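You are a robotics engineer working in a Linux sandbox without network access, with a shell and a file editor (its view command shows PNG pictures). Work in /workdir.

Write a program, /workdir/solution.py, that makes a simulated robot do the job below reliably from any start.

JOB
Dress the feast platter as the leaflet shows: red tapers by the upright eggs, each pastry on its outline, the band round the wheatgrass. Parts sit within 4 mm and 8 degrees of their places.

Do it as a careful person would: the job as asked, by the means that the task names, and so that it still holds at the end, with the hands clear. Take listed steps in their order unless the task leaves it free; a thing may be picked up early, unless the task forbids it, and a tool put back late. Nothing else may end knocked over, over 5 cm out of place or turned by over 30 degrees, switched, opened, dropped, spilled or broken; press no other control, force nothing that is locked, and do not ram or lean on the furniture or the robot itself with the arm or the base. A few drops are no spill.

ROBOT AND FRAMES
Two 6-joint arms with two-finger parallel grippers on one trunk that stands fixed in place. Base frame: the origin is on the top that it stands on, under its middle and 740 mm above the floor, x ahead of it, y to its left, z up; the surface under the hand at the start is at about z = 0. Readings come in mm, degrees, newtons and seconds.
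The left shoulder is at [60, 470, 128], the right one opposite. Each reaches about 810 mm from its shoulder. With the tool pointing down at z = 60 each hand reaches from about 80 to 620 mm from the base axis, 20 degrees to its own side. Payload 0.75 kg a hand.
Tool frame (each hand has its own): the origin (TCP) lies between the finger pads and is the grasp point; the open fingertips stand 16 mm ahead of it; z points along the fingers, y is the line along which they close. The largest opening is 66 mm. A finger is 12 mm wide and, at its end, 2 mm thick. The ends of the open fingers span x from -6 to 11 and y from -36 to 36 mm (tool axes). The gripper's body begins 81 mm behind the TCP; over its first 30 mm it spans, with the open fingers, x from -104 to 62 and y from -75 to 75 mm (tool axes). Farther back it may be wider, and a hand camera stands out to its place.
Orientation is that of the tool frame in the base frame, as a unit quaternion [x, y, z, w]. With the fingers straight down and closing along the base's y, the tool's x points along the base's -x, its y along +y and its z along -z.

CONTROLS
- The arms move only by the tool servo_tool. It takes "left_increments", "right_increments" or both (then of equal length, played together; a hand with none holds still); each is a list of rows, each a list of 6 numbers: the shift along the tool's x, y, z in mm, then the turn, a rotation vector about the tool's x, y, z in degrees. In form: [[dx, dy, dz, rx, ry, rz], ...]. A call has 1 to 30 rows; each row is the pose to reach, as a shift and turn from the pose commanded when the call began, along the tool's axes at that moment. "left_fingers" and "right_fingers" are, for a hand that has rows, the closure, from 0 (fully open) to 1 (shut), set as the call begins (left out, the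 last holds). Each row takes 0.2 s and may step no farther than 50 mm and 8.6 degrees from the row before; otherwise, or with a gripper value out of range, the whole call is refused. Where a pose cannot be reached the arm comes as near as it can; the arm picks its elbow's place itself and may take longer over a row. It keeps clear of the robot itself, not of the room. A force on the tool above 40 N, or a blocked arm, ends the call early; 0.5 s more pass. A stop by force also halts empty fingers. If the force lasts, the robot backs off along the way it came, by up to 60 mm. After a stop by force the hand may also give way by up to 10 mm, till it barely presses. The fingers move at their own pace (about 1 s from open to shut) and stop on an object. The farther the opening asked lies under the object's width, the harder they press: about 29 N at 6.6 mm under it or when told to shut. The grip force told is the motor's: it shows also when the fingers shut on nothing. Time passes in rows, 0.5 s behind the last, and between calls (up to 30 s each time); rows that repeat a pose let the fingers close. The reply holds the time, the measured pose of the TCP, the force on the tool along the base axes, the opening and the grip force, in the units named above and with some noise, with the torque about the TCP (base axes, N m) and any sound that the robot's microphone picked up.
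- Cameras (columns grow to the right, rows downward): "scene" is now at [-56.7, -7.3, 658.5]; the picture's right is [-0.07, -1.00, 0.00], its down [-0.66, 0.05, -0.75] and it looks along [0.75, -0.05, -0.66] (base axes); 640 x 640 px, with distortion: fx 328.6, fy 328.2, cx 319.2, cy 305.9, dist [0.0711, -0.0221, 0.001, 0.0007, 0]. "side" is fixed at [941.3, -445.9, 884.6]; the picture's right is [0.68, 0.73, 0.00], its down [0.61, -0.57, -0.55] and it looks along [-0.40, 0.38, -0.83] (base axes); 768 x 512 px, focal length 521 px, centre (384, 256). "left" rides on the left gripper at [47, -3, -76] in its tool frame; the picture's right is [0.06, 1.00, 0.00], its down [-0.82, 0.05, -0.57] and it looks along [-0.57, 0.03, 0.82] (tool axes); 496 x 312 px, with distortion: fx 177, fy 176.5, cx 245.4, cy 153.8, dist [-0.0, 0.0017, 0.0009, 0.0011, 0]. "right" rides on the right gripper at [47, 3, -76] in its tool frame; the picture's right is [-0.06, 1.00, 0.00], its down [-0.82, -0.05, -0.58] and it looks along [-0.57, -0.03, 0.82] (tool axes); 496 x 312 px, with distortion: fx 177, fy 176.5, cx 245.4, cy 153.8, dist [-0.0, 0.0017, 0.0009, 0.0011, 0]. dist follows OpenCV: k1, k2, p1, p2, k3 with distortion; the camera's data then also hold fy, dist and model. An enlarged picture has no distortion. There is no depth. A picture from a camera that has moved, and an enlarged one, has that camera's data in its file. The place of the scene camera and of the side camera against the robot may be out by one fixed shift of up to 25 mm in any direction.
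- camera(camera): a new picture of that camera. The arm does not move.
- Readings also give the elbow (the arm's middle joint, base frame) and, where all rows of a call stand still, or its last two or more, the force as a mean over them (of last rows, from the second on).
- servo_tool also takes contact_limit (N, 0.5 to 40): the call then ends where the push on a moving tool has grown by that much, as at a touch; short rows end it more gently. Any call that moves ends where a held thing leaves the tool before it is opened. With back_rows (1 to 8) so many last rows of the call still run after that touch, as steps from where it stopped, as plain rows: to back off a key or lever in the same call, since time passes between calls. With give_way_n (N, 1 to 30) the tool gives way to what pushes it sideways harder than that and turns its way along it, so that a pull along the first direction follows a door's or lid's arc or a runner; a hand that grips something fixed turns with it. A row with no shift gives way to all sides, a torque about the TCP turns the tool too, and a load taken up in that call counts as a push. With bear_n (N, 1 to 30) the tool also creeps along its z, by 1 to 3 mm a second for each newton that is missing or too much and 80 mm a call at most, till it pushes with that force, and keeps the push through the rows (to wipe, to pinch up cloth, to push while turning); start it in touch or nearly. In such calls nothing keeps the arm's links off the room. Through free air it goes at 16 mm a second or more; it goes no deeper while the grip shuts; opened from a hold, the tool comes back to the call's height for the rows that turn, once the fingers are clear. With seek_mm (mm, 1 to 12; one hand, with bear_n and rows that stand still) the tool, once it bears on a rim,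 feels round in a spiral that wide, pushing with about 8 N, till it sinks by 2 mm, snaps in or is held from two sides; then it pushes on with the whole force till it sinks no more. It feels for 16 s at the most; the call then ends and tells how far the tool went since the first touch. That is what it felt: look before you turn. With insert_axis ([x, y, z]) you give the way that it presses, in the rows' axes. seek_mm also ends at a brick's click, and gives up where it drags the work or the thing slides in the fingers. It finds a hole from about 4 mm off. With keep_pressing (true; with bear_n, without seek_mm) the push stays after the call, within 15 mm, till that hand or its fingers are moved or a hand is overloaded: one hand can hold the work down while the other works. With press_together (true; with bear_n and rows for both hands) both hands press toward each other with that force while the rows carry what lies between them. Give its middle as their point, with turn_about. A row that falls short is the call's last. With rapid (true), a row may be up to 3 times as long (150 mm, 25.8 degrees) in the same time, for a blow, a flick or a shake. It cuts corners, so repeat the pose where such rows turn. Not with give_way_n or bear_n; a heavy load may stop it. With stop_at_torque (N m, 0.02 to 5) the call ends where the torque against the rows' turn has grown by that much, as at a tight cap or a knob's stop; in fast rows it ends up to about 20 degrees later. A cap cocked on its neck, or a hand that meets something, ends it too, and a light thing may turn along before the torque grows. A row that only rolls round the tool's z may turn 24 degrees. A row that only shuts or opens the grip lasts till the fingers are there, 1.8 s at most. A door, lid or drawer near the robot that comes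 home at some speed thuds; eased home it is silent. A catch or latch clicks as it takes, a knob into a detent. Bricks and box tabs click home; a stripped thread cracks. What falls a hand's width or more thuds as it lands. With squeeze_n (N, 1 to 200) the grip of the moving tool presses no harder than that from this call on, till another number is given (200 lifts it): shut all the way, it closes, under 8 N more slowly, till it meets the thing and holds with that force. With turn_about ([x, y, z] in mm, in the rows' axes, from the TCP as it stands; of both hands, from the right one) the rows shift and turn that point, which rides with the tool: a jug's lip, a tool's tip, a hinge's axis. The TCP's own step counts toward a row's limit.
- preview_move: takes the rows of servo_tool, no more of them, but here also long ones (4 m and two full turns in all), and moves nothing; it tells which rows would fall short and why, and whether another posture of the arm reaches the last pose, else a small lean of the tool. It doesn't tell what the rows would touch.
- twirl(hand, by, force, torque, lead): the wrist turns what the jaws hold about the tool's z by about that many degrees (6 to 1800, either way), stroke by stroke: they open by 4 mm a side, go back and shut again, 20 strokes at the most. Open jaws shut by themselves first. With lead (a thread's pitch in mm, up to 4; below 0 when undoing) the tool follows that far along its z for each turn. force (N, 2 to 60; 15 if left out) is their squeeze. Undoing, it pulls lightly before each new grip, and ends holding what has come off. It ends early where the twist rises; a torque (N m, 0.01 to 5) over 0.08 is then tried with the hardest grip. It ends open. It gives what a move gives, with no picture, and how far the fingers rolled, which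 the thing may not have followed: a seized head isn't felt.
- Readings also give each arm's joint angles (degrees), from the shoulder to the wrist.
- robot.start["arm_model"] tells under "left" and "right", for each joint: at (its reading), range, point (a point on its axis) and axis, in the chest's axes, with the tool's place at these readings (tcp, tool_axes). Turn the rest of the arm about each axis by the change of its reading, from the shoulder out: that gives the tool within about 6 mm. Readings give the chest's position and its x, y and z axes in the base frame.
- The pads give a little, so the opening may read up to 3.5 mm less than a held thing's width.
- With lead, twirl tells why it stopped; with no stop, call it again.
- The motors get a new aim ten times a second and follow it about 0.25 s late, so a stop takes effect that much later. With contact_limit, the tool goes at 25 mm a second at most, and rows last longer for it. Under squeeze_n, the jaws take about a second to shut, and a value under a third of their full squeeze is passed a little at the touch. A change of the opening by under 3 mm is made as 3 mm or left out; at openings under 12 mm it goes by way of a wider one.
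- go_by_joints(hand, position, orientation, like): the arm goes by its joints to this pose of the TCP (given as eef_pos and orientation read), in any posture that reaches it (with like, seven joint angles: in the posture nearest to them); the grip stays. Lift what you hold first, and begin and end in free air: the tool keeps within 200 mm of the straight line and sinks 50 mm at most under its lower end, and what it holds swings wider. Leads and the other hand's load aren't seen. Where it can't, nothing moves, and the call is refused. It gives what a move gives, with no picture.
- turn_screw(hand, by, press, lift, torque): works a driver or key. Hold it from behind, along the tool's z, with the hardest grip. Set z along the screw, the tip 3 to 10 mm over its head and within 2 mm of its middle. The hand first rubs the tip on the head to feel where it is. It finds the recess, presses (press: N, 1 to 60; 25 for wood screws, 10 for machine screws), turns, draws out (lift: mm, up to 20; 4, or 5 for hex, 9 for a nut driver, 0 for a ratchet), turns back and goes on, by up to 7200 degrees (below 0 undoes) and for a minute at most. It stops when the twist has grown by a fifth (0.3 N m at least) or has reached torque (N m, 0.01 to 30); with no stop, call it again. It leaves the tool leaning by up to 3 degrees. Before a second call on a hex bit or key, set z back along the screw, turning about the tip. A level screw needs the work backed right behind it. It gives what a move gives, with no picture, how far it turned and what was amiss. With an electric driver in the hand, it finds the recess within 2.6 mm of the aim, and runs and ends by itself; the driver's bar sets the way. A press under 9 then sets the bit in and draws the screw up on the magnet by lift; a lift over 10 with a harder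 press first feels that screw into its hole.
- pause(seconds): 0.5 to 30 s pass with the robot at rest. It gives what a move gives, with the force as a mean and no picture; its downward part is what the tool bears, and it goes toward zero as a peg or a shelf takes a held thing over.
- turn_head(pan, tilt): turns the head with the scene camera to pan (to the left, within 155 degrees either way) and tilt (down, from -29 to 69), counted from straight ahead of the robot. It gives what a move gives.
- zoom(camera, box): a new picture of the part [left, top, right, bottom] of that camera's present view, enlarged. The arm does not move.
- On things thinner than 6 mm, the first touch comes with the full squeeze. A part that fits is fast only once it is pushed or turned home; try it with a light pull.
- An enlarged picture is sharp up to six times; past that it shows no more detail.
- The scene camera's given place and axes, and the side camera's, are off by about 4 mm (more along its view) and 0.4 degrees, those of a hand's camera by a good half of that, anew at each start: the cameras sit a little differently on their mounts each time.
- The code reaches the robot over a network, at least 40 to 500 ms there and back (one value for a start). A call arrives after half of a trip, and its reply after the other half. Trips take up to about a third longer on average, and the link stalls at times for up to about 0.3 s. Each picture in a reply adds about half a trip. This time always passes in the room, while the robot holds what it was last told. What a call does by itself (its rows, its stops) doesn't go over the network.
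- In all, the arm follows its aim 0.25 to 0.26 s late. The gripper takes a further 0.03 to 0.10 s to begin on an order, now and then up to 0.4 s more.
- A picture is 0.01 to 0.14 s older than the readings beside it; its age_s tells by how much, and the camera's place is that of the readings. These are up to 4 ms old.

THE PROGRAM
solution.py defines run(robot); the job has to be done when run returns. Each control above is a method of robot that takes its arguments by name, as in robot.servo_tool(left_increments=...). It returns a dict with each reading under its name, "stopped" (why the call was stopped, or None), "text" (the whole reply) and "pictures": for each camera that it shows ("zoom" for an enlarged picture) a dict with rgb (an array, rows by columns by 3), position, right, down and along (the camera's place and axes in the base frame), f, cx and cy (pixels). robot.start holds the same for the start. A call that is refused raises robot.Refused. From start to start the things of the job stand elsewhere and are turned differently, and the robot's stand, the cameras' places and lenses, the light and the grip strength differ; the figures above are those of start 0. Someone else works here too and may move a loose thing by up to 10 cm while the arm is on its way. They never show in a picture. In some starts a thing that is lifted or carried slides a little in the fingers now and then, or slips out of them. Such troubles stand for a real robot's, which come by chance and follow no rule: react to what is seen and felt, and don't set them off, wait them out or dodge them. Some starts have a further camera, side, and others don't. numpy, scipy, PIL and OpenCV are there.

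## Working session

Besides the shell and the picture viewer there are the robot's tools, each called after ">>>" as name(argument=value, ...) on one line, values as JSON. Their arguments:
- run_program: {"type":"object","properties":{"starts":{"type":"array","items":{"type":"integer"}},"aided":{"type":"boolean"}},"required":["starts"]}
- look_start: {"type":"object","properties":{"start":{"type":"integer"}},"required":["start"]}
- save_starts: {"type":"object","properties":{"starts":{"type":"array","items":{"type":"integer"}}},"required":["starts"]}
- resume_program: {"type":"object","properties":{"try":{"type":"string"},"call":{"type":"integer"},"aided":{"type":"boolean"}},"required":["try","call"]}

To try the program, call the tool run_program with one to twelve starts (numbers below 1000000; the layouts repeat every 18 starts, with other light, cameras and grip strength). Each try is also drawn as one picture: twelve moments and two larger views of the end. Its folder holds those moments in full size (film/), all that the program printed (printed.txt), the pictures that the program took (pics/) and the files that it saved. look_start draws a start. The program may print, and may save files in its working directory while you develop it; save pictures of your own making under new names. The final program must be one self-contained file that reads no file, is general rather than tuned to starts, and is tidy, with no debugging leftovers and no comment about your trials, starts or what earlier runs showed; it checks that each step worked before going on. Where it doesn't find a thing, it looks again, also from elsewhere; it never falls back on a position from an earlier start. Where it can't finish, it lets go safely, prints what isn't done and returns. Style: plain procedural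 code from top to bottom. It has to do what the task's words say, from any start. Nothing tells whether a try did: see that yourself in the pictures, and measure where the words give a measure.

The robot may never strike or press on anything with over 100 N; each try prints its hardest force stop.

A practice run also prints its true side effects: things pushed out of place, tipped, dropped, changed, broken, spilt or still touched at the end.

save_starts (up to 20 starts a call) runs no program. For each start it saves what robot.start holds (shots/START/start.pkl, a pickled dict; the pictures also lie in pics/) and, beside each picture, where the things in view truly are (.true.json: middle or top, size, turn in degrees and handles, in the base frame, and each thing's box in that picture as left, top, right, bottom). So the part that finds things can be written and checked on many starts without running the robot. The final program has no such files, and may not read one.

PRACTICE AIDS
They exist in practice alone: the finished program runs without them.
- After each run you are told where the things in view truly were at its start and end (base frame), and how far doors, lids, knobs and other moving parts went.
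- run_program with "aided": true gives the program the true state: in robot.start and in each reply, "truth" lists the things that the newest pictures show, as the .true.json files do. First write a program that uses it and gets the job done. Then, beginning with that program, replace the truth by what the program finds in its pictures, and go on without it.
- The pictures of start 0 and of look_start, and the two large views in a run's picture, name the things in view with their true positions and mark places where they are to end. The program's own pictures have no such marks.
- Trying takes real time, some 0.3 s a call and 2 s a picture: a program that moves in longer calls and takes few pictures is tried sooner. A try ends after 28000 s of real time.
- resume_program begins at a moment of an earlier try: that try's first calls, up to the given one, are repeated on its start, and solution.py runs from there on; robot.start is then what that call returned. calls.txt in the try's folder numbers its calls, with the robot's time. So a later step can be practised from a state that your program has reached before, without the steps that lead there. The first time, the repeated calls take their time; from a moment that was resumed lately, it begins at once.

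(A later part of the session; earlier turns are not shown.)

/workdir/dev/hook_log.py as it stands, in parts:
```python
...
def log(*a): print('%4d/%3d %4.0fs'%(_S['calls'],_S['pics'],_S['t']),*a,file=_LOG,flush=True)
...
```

```bash
cd /workdir && cat > dev/ctx.sh <<'E'
#!/bin/sh
# ctx.sh RUN PATTERN BEFORE AFTER
grep -v -E "route|ADVANCE" /workdir/runs/$1/log.txt | grep -B$3 -A$4 -E "$2" | sed -E 's/(survey missing [^|]*)\|.*/\1/; s/ +/ /g; s/; the commanded pose is now the measured one//; s/stopped in row/row/' | cut -c1-170
E
chmod +x dev/ctx.sh; dev/ctx.sh 016_start12 "missed the band" 7 6; echo; dev/ctx.sh 016_start12 "not in the hand" 9 5; echo; dev/ctx.sh 016_start9 "slipped out" 9 4; echo; dev/ctx.sh 016_start13 "no longer" 3 5; grep -c SLID runs/016*/log.txt | tr '\n' ' '
```

```text
 86/ 46 169s survey missing {} 
 86/ 46 169s plan band [ 526.2 -266.5 10.3] ('lean 26 25 open 66.0 66.0 final 1', [[1.5, 1.8], [0.0, 0.0]])
 88/ 47 175s inspect True change [-1.5 0.5 0.5 0.2 0.6 -5.1] err [0.7 0.5 0.3] tilt 1/0
 88/ 47 175s plan band [ 524.7 -266. 10.8] ('lean 26 25 open 66.0 66.0 final 1', [[1.3, 1.8], [0.0, 0.0]])
 94/ 47 184s settle [0.2 0.4 1.5] n 4 F [5. 0.7 0.7]
 96/ 47 186s settle [0.7 0.3 1. ] n 1 F [ 1. -0.3 1.2]
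 97/ 47 192s fingers {'right': (0.0, 4.2, 3.3)}
 97/ 47 192s PRINT Trouble: the fingers missed the band
 99/ 47 195s fingers {'right': (0.0, 4.2, 2.7)}
 100/ 47 197s fingers {'right': (14.2, 14.3, 0.1)}
 107/ 52 203s survey missing {} 
 107/ 52 203s plan band [ 506. -283.5 10. ] ('lean 25 25 open 66.0 66.0 final 1', [[1.9, 1.8], [0.0, 0.0]])
 109/ 53 210s inspect True change [-0.7 0. 0.4 -0.5 -0.7 6.5] err [ 1. 0.1 -0.1] tilt 1/0
 109/ 53 210s plan band [ 505.3 -283.5 10.4] ('lean 24 25 open 66.0 66.0 final 1', [[1.5, 1.8], [0.0, 0.0]])

 898/317 1675s fingers {'right': (26.2, 26.2, 0.0)}
 901/318 1680s platter moved [-0.8 -0.1 -0.1]
 902/319 1680s survey missing {} 
 902/319 1680s plan shekerbura [637.5 217.9 6.8] ('lean 40 48 open 66 66 final 0', [[4.8, 3.4, 1.2, 2.5], [2.2, 2.2, 0.3, 0.3]])
 904/320 1688s inspect True change [-2.5 -0.2 0.3 -0.6 1.8 -1.6] 
 904/320 1688s plan shekerbura [635.3 218. 8.1] ('lean 41 48 open 66 66 final 0', [[5.2, 3.4, 1.2, 2.5], [2.2, 2.2, 0.3, 0.3]])
 909/320 1695s settle [-1. -0.6 1.3] n 3 F [-14.9 2.4 -1.3]
 913/320 1700s settle [0.5 0.4 0.6] n 3 F [-8.9 1.5 -1.5]
 914/320 1707s fingers {'left': (0.0, 26.2, 3.2)}
 915/320 1709s PRINT Trouble: the shekerbura is not in the hand
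 916/320 1710s fingers {'left': (0.0, 0.2, 0.0)}
 917/320 1712s fingers {'left': (10.2, 10.3, 0.1)}
 923/323 1720s survey missing {} 
 923/323 1720s plan shekerbura [639.8 214.5 6.6] ('lean 39 48 open 66 66 final 0', [[2.5, 2.7, 1.5, 2.8], [2.9, 2.9, 0.0, 0.0]])
 925/324 1729s inspect True change [-2.1 1. 0.6 -0.5 1.3 -1.3] 

 983/457 1660s plan shekerbura [577. 256.2 10.1] ('lean 9 9 open 55 55 final 1', [[1.0, 0.4], [0.3, 0.3]])
 985/458 1666s inspect True change [-0.1 0.2 0.4 -0.6 -0.1 -0.1] 
 985/458 1666s plan shekerbura [577. 256.5 10.4] ('lean 10 9 open 55 55 final 1', [[0.6, 0.4], [0.3, 0.3]])
 987/458 1668s settle [0.1 0.1 1.4] n 0 F [ 3.5 -1.4 3.1]
 988/458 1670s settle [-0.1 -0.4 0.9] n 0 F [ 3.7 -0.8 3.4]
 989/458 1673s fingers {'left': (0.0, 34.8, 2.2)}
 992/460 1675s held l0.74/1.0 s0.25/0.2 gap 34.8 moved [-0.3 0.7 -0.1] [ 0.4 -0. -0.4] 
 992/460 1675s plan shekerbura [577.1 256.8 45.7] ('lean 10 9 open None 49 final 1', [[0.0, 5.6], [0.0, 0.0]])
 993/460 1680s STOPPED row 11 (left hand): the held thing left the tool
 993/460 1680s PRINT Trouble: the shekerbura slipped out
 994/460 1681s fingers {'left': (0.0, 0.2, 0.1)}
 995/460 1683s fingers {'left': (10.2, 10.3, 0.1)}
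1003/465 1690s survey missing {} 
1008/466 1706s settle [-1. -0.3 -0.9] n 1 F [-5.4 4.3 -0.2]

 700/265 1242s survey missing {} 
 700/265 1242s plan shekerbura [687.9 324.1 0.1] ('lean 24 24 open 55 49 final 1', [[1.2, 1.4], [0.3, 0.3]])
 702/266 1250s inspect False change [ 0. 0. 0. -0. -0. 0.] 
 702/266 1250s PRINT Trouble: the shekerbura is no longer where it was
 703/266 1252s fingers {'left': (65.1, 64.9, 0.1)}
 709/269 1259s survey missing {} 
 709/269 1259s plan shekerbura [680.5 387.1 0. ] ('lean 17 17 open 55 49 final 1', [[1.1, 2.0], [0.3, 0.3]])
 711/270 1266s inspect True change [-0.3 -2. 0.8 -0.6 1.5 0.7] 
 711/270 1266s plan shekerbura [678.5 387.3 0.8] ('lean 17 17 open 55 49 final 1', [[0.7, 2.0], [0.3, 0.3]])
runs/016_start0/log.txt:4 runs/016_start10/log.txt:10 runs/016_start11/log.txt:3 runs/016_start12/log.txt:2 runs/016_start13/log.txt:0 runs/016_start2/log.txt:6 runs/016_start4/log.txt:2 runs/016_start5/log.txt:2 runs/016_start6/log.txt:74 runs/016_start7/log.txt:0 runs/016_start8/log.txt:0 runs/016_start9/log.txt:2 
```

```bash
cd /workdir && for s in 0 2 4 5 7 8 9 11 12 13; do grep -E "plan |SLID" runs/016_start$s/log.txt | grep -B1 SLID | grep -v "^--" | sed -E 's/ +/ /g; s/.*plan ([a-z ]*) \[.*\], (\[[^]]*\])\]\)/\1 \2/; s/held SLID//; s/err.*tilt/tilt/' | paste - - | sed "s/^/$s /" | cut -c1-210; done
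```

```text
0 egg [0.0, 0.0]	 416/166 745s  r0.51/1.0 s0.76/0.9 r0.76/1.0 r0.74/1.0 s0.83/0.9 gap 39.4 moved [-0.6 0.3 1.4] [ 0.4 -2. -0.3] tilt 101/101
0 egg [0.0, 0.0]	 933/420 1615s  r0.20/1.0 s0.15/0.8 r0.53/0.9 r0.53/0.9 s0.19/0.8 gap 39.4 moved [-2.2 0.7 0.3] [-0.3 8.3 -3.9] tilt 110/17
0 egg [0.0, 0.0]	 949/428 1628s  r0.41/0.9 s0.08/0.8 r0.64/0.9 r0.68/0.9 s0.22/0.7 gap 39.1 moved [-0.5 0.3 -2.6] [-0.4 -3.4 -2.1] tilt 98/12
0 shekerbura [0.0, 0.0]	 977/439 1679s  l0.40/1.0 s0.79/0.4 l0.63/1.0 l0.63/1.0 s0.80/0.4 gap 35.0 moved [ 0.1 0.8 -0.1] [2.7 4.8 0.3] 
2 pot [0.0, 0.0]	 82/ 42 175s  s0.18/0.6 s0.41/0.6 s0.38/0.6 gap 55.8 moved [1.1 0.1 1.1] [-0.9 -4.2 -1.3] tilt 4/4
2 red taper [0.2, 0.2]	 138/ 66 275s  r0.50/0.7 s0.62/0.4 r0.66/0.8 r0.66/0.8 s0.72/0.4 gap 11.1 moved [-0.2 -0.5 -1.8] [-0.7 -3.2 0.2] tilt 4/2
2 pakhlava [0.7, 0.7]	 617/233 1191s  l0.59/0.9 s0.44/0.9 l0.76/1.0 l0.76/1.0 s0.62/0.9 gap 35.9 moved [-0.3 0.2 0.5] [ 2.6 -2.1 -6.6] 
2 pakhlava [0.7, 0.7]	 724/267 1395s  l0.35/0.9 s0.30/0.6 l0.46/0.9 l0.58/1.0 s0.38/0.6 gap 35.4 moved [0.1 0. 0.6] [-1.7 -2.3 -6.3] 
2 shekerbura [0.0, 0.0]	 783/288 1506s  l0.57/1.0 s0.37/0.6 l0.73/1.0 l0.73/1.0 s0.55/0.5 gap 35.0 moved [-0.4 1.2 1.4] [3.9 0.5 0.3] 
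2 shekerbura [0.0, 0.0]	 871/312 1710s  l0.37/1.0 s0.20/0.2 l0.49/1.0 l0.49/1.0 s0.59/0.1 gap 34.7 moved [-1. 1.1 0.2] [3.1 2.9 0.1] 
4 pakhlava [0.0, 0.0]	 614/234 1240s  l0.52/1.0 s0.04/0.2 l0.64/1.0 l0.65/1.0 s0.72/0.2 gap 33.2 moved [-2.3 0.6 1.1] [ 1.3 -1.8 0.1] tilt 2/0
4 shekerbura [0.8, 0.8]	 770/278 1569s  l0.29/0.9 s0.59/0.9 l0.60/0.9 l0.60/0.9 s0.66/0.9 gap 36.8 moved [-2. 0.3 0.7] [-0.6 -4.2 -2.6] 
5 egg [0.0, 0.0]	 414/166 710s  r0.62/1.0 s0.67/0.8 r0.81/1.0 r0.81/1.0 s0.78/0.8 gap 39.8 moved [-0.9 -0.1 0.9] [ 0.8 -2.8 -0.6] tilt 99/101
5 shekerbura [1.9, 1.9, 0.3, 0.3]	 790/295 1377s  l0.35/0.9 s0.00/0.0 l0.66/1.0 l0.66/1.0 s0.34/0.0 gap 39.0 moved [-5.4 -1.3 0.5] [-0.8 3.6 2.6] 
9 pot [0.0, 0.0]	 112/ 63 192s  s0.24/0.6 s0.50/0.5 s0.51/0.5 gap 54.7 moved [-2.1 0.1 -2.5] [-1.2 -1.6 -1.6] tilt 3/1
9 egg [0.0, 0.0]	 473/238 768s  r0.50/0.8 s0.14/0.5 r0.59/0.8 r0.58/0.8 s0.64/0.5 gap 39.1 moved [-1.5 -1. 3.2] [-0.1 5.7 0.1] tilt 5/7
11 red taper [0.0, 0.0]	 125/ 57 243s  r0.37/1.0 s0.54/0.8 r0.56/1.0 r0.57/1.0 s0.59/0.9 gap 11.2 moved [ 0.6 -0.8 -1.7] [ 1. -4.1 0.6] tilt 5/2
11 red taper [0.0, 0.0]	 240/100 457s  r0.35/0.6 s0.81/0.2 r0.55/0.6 r0.53/0.6 s0.80/0.2 gap 11.2 moved [ 0.8 0.1 -1.8] [ 0.7 -1.1 0.3] tilt 2/1
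11 egg [0.0, 0.0]	 980/398 1766s  r0.15/0.6 s0.09/0.4 r0.66/0.6 r0.66/0.6 s0.12/0.4 gap 40.6 moved [-3.1 0.3 -4. ] [-0.5 -3.2 -2.3] tilt 102/9
12 shekerbura [2.9, 2.9, 0.0, 0.0]	 937/326 1746s  l0.42/0.9 s0.18/0.3 l0.54/0.9 l0.65/0.9 s0.64/0.5 gap 34.4 moved [-5. -0.2 3.4] [-3.2 -1. -3.6] 
12 shekerbura [0.0, 0.0, 0.0, 0.0]	 941/329 1750s  l0.44/0.9 s0.62/0.7 l0.67/0.9 l0.63/0.9 s0.75/0.7 gap 34.4 moved [ 1.4 -0. 0.7] [-2.9 -0.1 -2.5] 
```

```bash
cd /workdir; wc -l src/*.py; cat src/p1_base.py
```

```text
  293 src/p1_base.py
  194 src/p2_see.py
  157 src/p3a_models.py
  191 src/p3b_fit.py
  330 src/p3c_world.py
  149 src/p4_move.py
   84 src/p5_calib.py
  196 src/p6_plan.py
  343 src/p7_act.py
 1937 total
"""Dress the feast platter: wheatgrass, band, tapers, eggs, pakhlava, shekerbura.

Neither arm reaches the far side of the platter, so both hands turn it by its rim
between placements and turn it back at the end. Units are mm and degrees.
"""
import itertools

import cv2
import numpy as np
from numpy.lib.stride_tricks import sliding_window_view
from scipy.spatial import ConvexHull
from scipy.spatial.transform import Rotation

inv, norm = np.linalg.inv, np.linalg.norm
HANDS = ("left", "right")
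OTHER = {"left": "right", "right": "left"}
ARM = {}
LENS = {}
WORLD = {}


class Trouble(Exception):
    """A step did not work."""


# ---------------------------------------------------------------- geometry

def frame(position=(0, 0, 0), rotation=np.eye(3)):
    position, rotation = np.asarray(position, float), np.asarray(rotation, float)
    pose = np.zeros(np.broadcast_shapes(position.shape[:-1], rotation.shape[:-2]) + (4, 4))
    pose[..., :3, :3], pose[..., :3, 3], pose[..., 3, 3] = rotation, position, 1
    return pose


def turn(axis, angle):
    angle = np.radians(angle)
    k = "xyz".index(axis)
    i, j = (k + 1) % 3, (k + 2) % 3
    pose = np.zeros(np.shape(angle) + (4, 4))
    pose[..., k, k] = pose[..., 3, 3] = 1
    pose[..., i, i] = pose[..., j, j] = np.cos(angle)
    pose[..., j, i], pose[..., i, j] = np.sin(angle), -np.sin(angle)
    return pose


def shift(x=0.0, y=0.0, z=0.0):
    return frame(np.stack(np.broadcast_arrays(x, y, z), -1))


def to_row(pose):
    return np.r_[pose[:3, 3], Rotation.from_matrix(pose[:3, :3]).as_rotvec(degrees=True)]


def from_row(row):
    return frame(row[:3], Rotation.from_rotvec(row[3:], degrees=True).as_matrix())


def apply(pose, points):
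    return np.asarray(points, float) @ pose[:3, :3].T + pose[:3, 3]


def unit(vectors):
    return vectors / np.maximum(norm(vectors, axis=-1, keepdims=True), 1e-9)


def wrap(angle, period=360):
    return (angle + period / 2) % period - period / 2


def heading(vector):
    return np.degrees(np.arctan2(vector[..., 1], vector[..., 0]))


def angle_between(a, b):
    return np.degrees(np.arccos(np.clip(np.sum(unit(np.asarray(a)) * unit(np.asarray(b)), -1), -1, 1)))


def circle(radius, height, count):
    angles = np.arange(count) * 2 * np.pi / count
    return np.c_[radius * np.cos(angles), radius * np.sin(angles), np.full(count, float(height))]


def jacobian(function, count, step=1e-3):
    value = function(np.zeros(count))
    return value, np.array([(function(step * e) - value) / step for e in np.eye(count)]).T


def pointing_down(position, yaw=0.0, lean=0.0, azimuth=0.0):
    """Tool pose whose fingers point down, tipped by lean towards the azimuth."""
    return (frame(position) @ turn("z", azimuth) @ turn("y", -np.asarray(lean))
            @ turn("z", np.subtract(yaw, azimuth)) @ turn("y", 180))


# ---------------------------------------------------------------- the arms' kinematics

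SIDE = {"left": -1.0, "right": 1.0}
SHOULDER = {"left": np.array([60.0, 470, 128]), "right": np.array([60.0, -470, 128])}
UPPER_ARM, FOREARM, HAND_LENGTH = np.hypot(60, 300), 300.0, 199.7
ELBOW_SET = np.degrees(np.arctan2(60, 300))
JOINT_LOW = np.array([-120, -60, 26, -125, 12, -168])
JOINT_HIGH = np.array([120, 67, 150, 125, 122, 168])


def links(hand, q):
    """Frames of the six joints and of the tool, as the robot reckons them."""
    side, q = SIDE[hand], np.asarray(q)
    steps = (frame(SHOULDER[hand]) @ turn("z", side * q[..., 0]), turn("y", q[..., 1]),
             shift(60, 0, 300) @ turn("y", q[..., 2]), turn("z", side * q[..., 3]),
             shift(z=FOREARM) @ turn("y", q[..., 4]), turn("z", side * q[..., 5]), shift(z=HAND_LENGTH))
    return list(itertools.accumulate(steps, np.matmul))


def link_angles(hand, pose):
    """The inverse of links; out of reach the elbow comes out straight."""
    side = SIDE[hand]
    wrist = pose[..., :3, 3] - HAND_LENGTH * pose[..., :3, 2] - SHOULDER[hand]
    azimuth, span = heading(wrist), np.minimum(norm(wrist, axis=-1), UPPER_ARM + FOREARM - 1e-6)
    bend = np.degrees(np.arccos((span ** 2 - UPPER_ARM ** 2 - FOREARM ** 2) / (2 * UPPER_ARM * FOREARM)))
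    inner = np.degrees(np.arccos((span ** 2 + UPPER_ARM ** 2 - FOREARM ** 2) / (2 * UPPER_ARM * span)))
    upper = angle_between(wrist, [0, 0, 1]) - inner
    rest = turn("y", -upper - bend) @ turn("z", -azimuth) @ pose
    return np.stack([side * azimuth, upper - ELBOW_SET, bend + ELBOW_SET, side * heading(rest[..., :, 2]),
                     np.degrees(np.arccos(np.clip(rest[..., 2, 2], -1, 1))),
                     side * np.degrees(np.arctan2(rest[..., 2, 1], -rest[..., 2, 0]))], -1)


def tool_at(hand, q):
    """Where the tool truly is at these joint readings."""
    return ARM[hand]["base"] @ links(hand, q + ARM[hand]["offsets"])[-1]


def joints_for(hand, pose):
    return link_angles(hand, inv(ARM[hand]["base"]) @ pose) - ARM[hand]["offsets"]


def joint_margin(hand, q):
    """How many degrees the posture is inside the range that is worked in."""
    straight = q[..., 2] + ARM[hand]["offsets"][2] - JOINT_LOW[2] + 3
    return np.minimum(np.minimum(q - JOINT_LOW, JOINT_HIGH - q).min(-1), straight)


def allowed(q):
    """The nearest posture that keeps off the joints' stops."""
    return np.clip(q, JOINT_LOW - [20, 20, 12, 20, 7, 4], JOINT_HIGH + [20, 2, 20, 20, 2.5, 4])


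def tool(hand):
    return tool_at(hand, ARM[hand]["q"])


# ---------------------------------------------------------------- moving soft joints

FRICTION = np.array([0.15, 0.78, 0.43, 0.2, 0.17, 0.14])
SAG = np.array([0, 1.15, 0.3, 0.55, 0.22, 0])


def reading_pose(reply, hand):
    return frame(reply[hand + "_eef_pos"], Rotation.from_quat(reply[hand + "_orientation"]).as_matrix())


def note(reply):
    for hand in HANDS:
        ARM[hand].update(q=link_angles(hand, reading_pose(reply, hand)), gap=reply[hand + "_finger_gap"],
                         angles=np.delete(reply[hand + "_joint angles"], 2))
    return reply


def lag_terms(hand, q, way):
    """Per joint: a constant, its share of the weight and its direction of travel."""
    parts = links(hand, q)
    weights = {1: ((20, 0, 206), 0.8), 2: ((0, 0, 170), 0.8), 5: ((-15, 0, 55), 0.85)}
    load = np.zeros(6)
    for joint, axis in ((1, parts[1][:3, 1]), (2, parts[2][:3, 1]), (3, SIDE[hand] * parts[3][:3, 2]),
                        (4, parts[4][:3, 1])):
        for link, (centre, mass) in weights.items():
            if link >= joint:
                lever = apply(parts[link], centre) - parts[joint][:3, 3]
                load[joint] += np.cross(lever, [0, 0, -mass]) @ axis
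    return np.c_[np.ones(6), load / [1, 850, 400, 50, 50, 1], way]


def learn_lag(hand, aim, way):
    """Update the model of how far each joint comes to rest from its command."""
    arm = ARM[hand]
    terms = lag_terms(hand, arm["q"], way)
    for j in np.nonzero(way)[0]:
        surprise = aim[j] - arm["q"][j] - terms[j] @ arm["lag"][j]
        spread = arm["lag_spread"][j] + np.diag([0.015, 0.005, 0.005]) ** 2
        gain = spread @ terms[j] / (terms[j] @ spread @ terms[j] + (0.1 + 0.3 * FRICTION[j]) ** 2)
        arm["lag"][j] += gain * np.clip(surprise, -1, 1)
        arm["lag_spread"][j] = spread - np.outer(gain, terms[j] @ spread)


def anchor(robot, hand):
    """Tell the arm a pose outright, so that later increments count from a known command."""
    arm = ARM[hand]
    arm["sent"] = links(hand, arm["q"] + np.sum(lag_terms(hand, arm["q"], np.zeros(6)) * arm["lag"], 1))[-1]
    note(robot.go_by_joints(hand=hand, position=arm["sent"][:3, 3].tolist(),
                            orientation=Rotation.from_matrix(arm["sent"][:3, :3]).as_quat().tolist(),
                            like=np.insert(arm["angles"], 2, 0).tolist()))


def commands(hand, path):
    """Poses to command so that the joints follow the path in spite of sag and friction."""
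    arm = ARM[hand]
    rest, way, poses = arm["q"].copy(), np.zeros(6), []
    for q in path:
        moving = np.abs(q - rest) > 0.04
        way, rest = np.where(moving, np.sign(q - rest), way), np.where(moving, q, rest)
        aim = q + np.sum(lag_terms(hand, q, way) * arm["lag"], 1)
        poses.append(links(hand, allowed(aim))[-1])
    travelled = np.abs(path[-1] - [arm["q"], *path][max(0, len(path) - 4)]) > 0.5
    return poses, aim, way * travelled


def play(robot, poses, **options):
    """Command a list of poses for each hand, together; returns why it stopped, if it did."""
    rows = {hand: [ARM[hand]["sent"]] for hand in poses}
    for k in range(max(map(len, poses.values())) + 1):
        steps = {hand: to_row(inv(rows[hand][-1]) @ poses[hand][min(k, len(poses[hand]) - 1)]) for hand in poses}
        pieces = 1 + int(max(max(norm(step[:3]) / 48, norm(step[3:]) / 8.4) for step in steps.values()))
        for hand in poses:
            rows[hand] += [rows[hand][-1] @ from_row(steps[hand] * (n + 1) / pieces) for n in range(pieces)]
    for first in range(1, len(rows[hand]), 30):
        batch = {hand: rows[hand][first:first + 30] for hand in poses}
        reply = note(robot.servo_tool(**options, **{
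            hand + "_increments": [to_row(inv(ARM[hand]["sent"]) @ pose).tolist() for pose in batch[hand]]
            for hand in poses}))
        for hand in poses:
            ARM[hand]["sent"] = reading_pose(reply, hand) if reply["stopped"] else batch[hand][-1]
        if reply["stopped"]:
            return reply["stopped"]
        for hand in poses:
            if np.abs(link_angles(hand, ARM[hand]["sent"]) - ARM[hand]["q"])[:3].max() > 7:
                anchor(robot, hand)
                return "the arm fell short"
    return None


def drive(robot, paths, free=True, **options):
    """Follow a list of joint postures with each hand; returns why it stopped, if it did."""
    plans = {hand: commands(hand, path) for hand, path in paths.items()}
    stopped = play(robot, {hand: plans[hand][0] for hand in paths}, **options)
    if free and not stopped:
        for hand in paths:
            learn_lag(hand, *plans[hand][1:])
    return stopped


def line(hand, start, end, pace, spin=5.0):
    """Joint postures along a straight move, at most pace mm and spin degrees a row."""
    step = to_row(inv(start) @ end)
    count = 1 + int(max(norm(step[:3]) / pace, norm(step[3:]) / spin))
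    return [allowed(joints_for(hand, start @ from_row(step * (k + 1) / count))) for k in range(count)]


def settle(robot, hand, pose, point=(0, 0, 0), sideways=0.8, upright=1.3, tries=5):
    """Trim the tool till a point on it is where the pose puts it; returns the error that is left.

    Small errors are taken up by elbow and wrist, which stick less than the shoulder.
    """
    arm = ARM[hand]
    for attempt in range(tries + 1):
        def misfit(change):
            now = tool_at(hand, arm["q"] + change)
            return np.r_[apply(now, point) - apply(pose, point), to_row(inv(pose) @ now)[3:] * [0.3, 0.3, 1]]
        error, slope = jacobian(misfit, 6)
        blocked = attempt > 2 and norm(error[:3]) > 9
        if attempt == tries or blocked or (norm(error[:2]) < sideways and abs(error[2]) < upright and norm(error[3:]) < 1):
            return error[:3]
        used = np.arange(6) >= (0 if norm(error[:3]) > 5 or norm(error[3:5]) > 0.6 else 2)
        change = np.zeros(6)
        change[used] = -np.linalg.lstsq(slope[:, used], error, rcond=None)[0]
        way = np.sign(change) * (np.abs(change) > 0.05)
        middle = np.sum(lag_terms(hand, arm["q"], np.zeros(6)) * arm["lag"], 1)
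        pull = link_angles(hand, arm["sent"]) - arm["q"] - middle
        friction = np.maximum(arm["lag"][:, 2], FRICTION)
        pull = np.where(way == 0, 0.5 * pull, way * np.clip(way * pull, 0.5 * friction, 1.6 * friction))
        stopped = play(robot, {hand: [links(hand, allowed(arm["q"] + middle + pull + 0.8 * change))[-1]]})
        if stopped:
            raise Trouble(f"the {hand} hand was stopped: {stopped}")


def closure(gap):
    return float(np.clip(1 - gap / 66, 0, 1))


def fingers(robot, gaps, squeeze=None, rows=5):
    """Set the opening of one or both hands while the arms stand still."""
    options = {} if squeeze is None else {"squeeze_n": squeeze}
    for hand, gap in gaps.items():
        options.update({hand + "_increments": [[0.0] * 6] * rows, hand + "_fingers": closure(gap)})
    return note(robot.servo_tool(**options))["stopped"]
```

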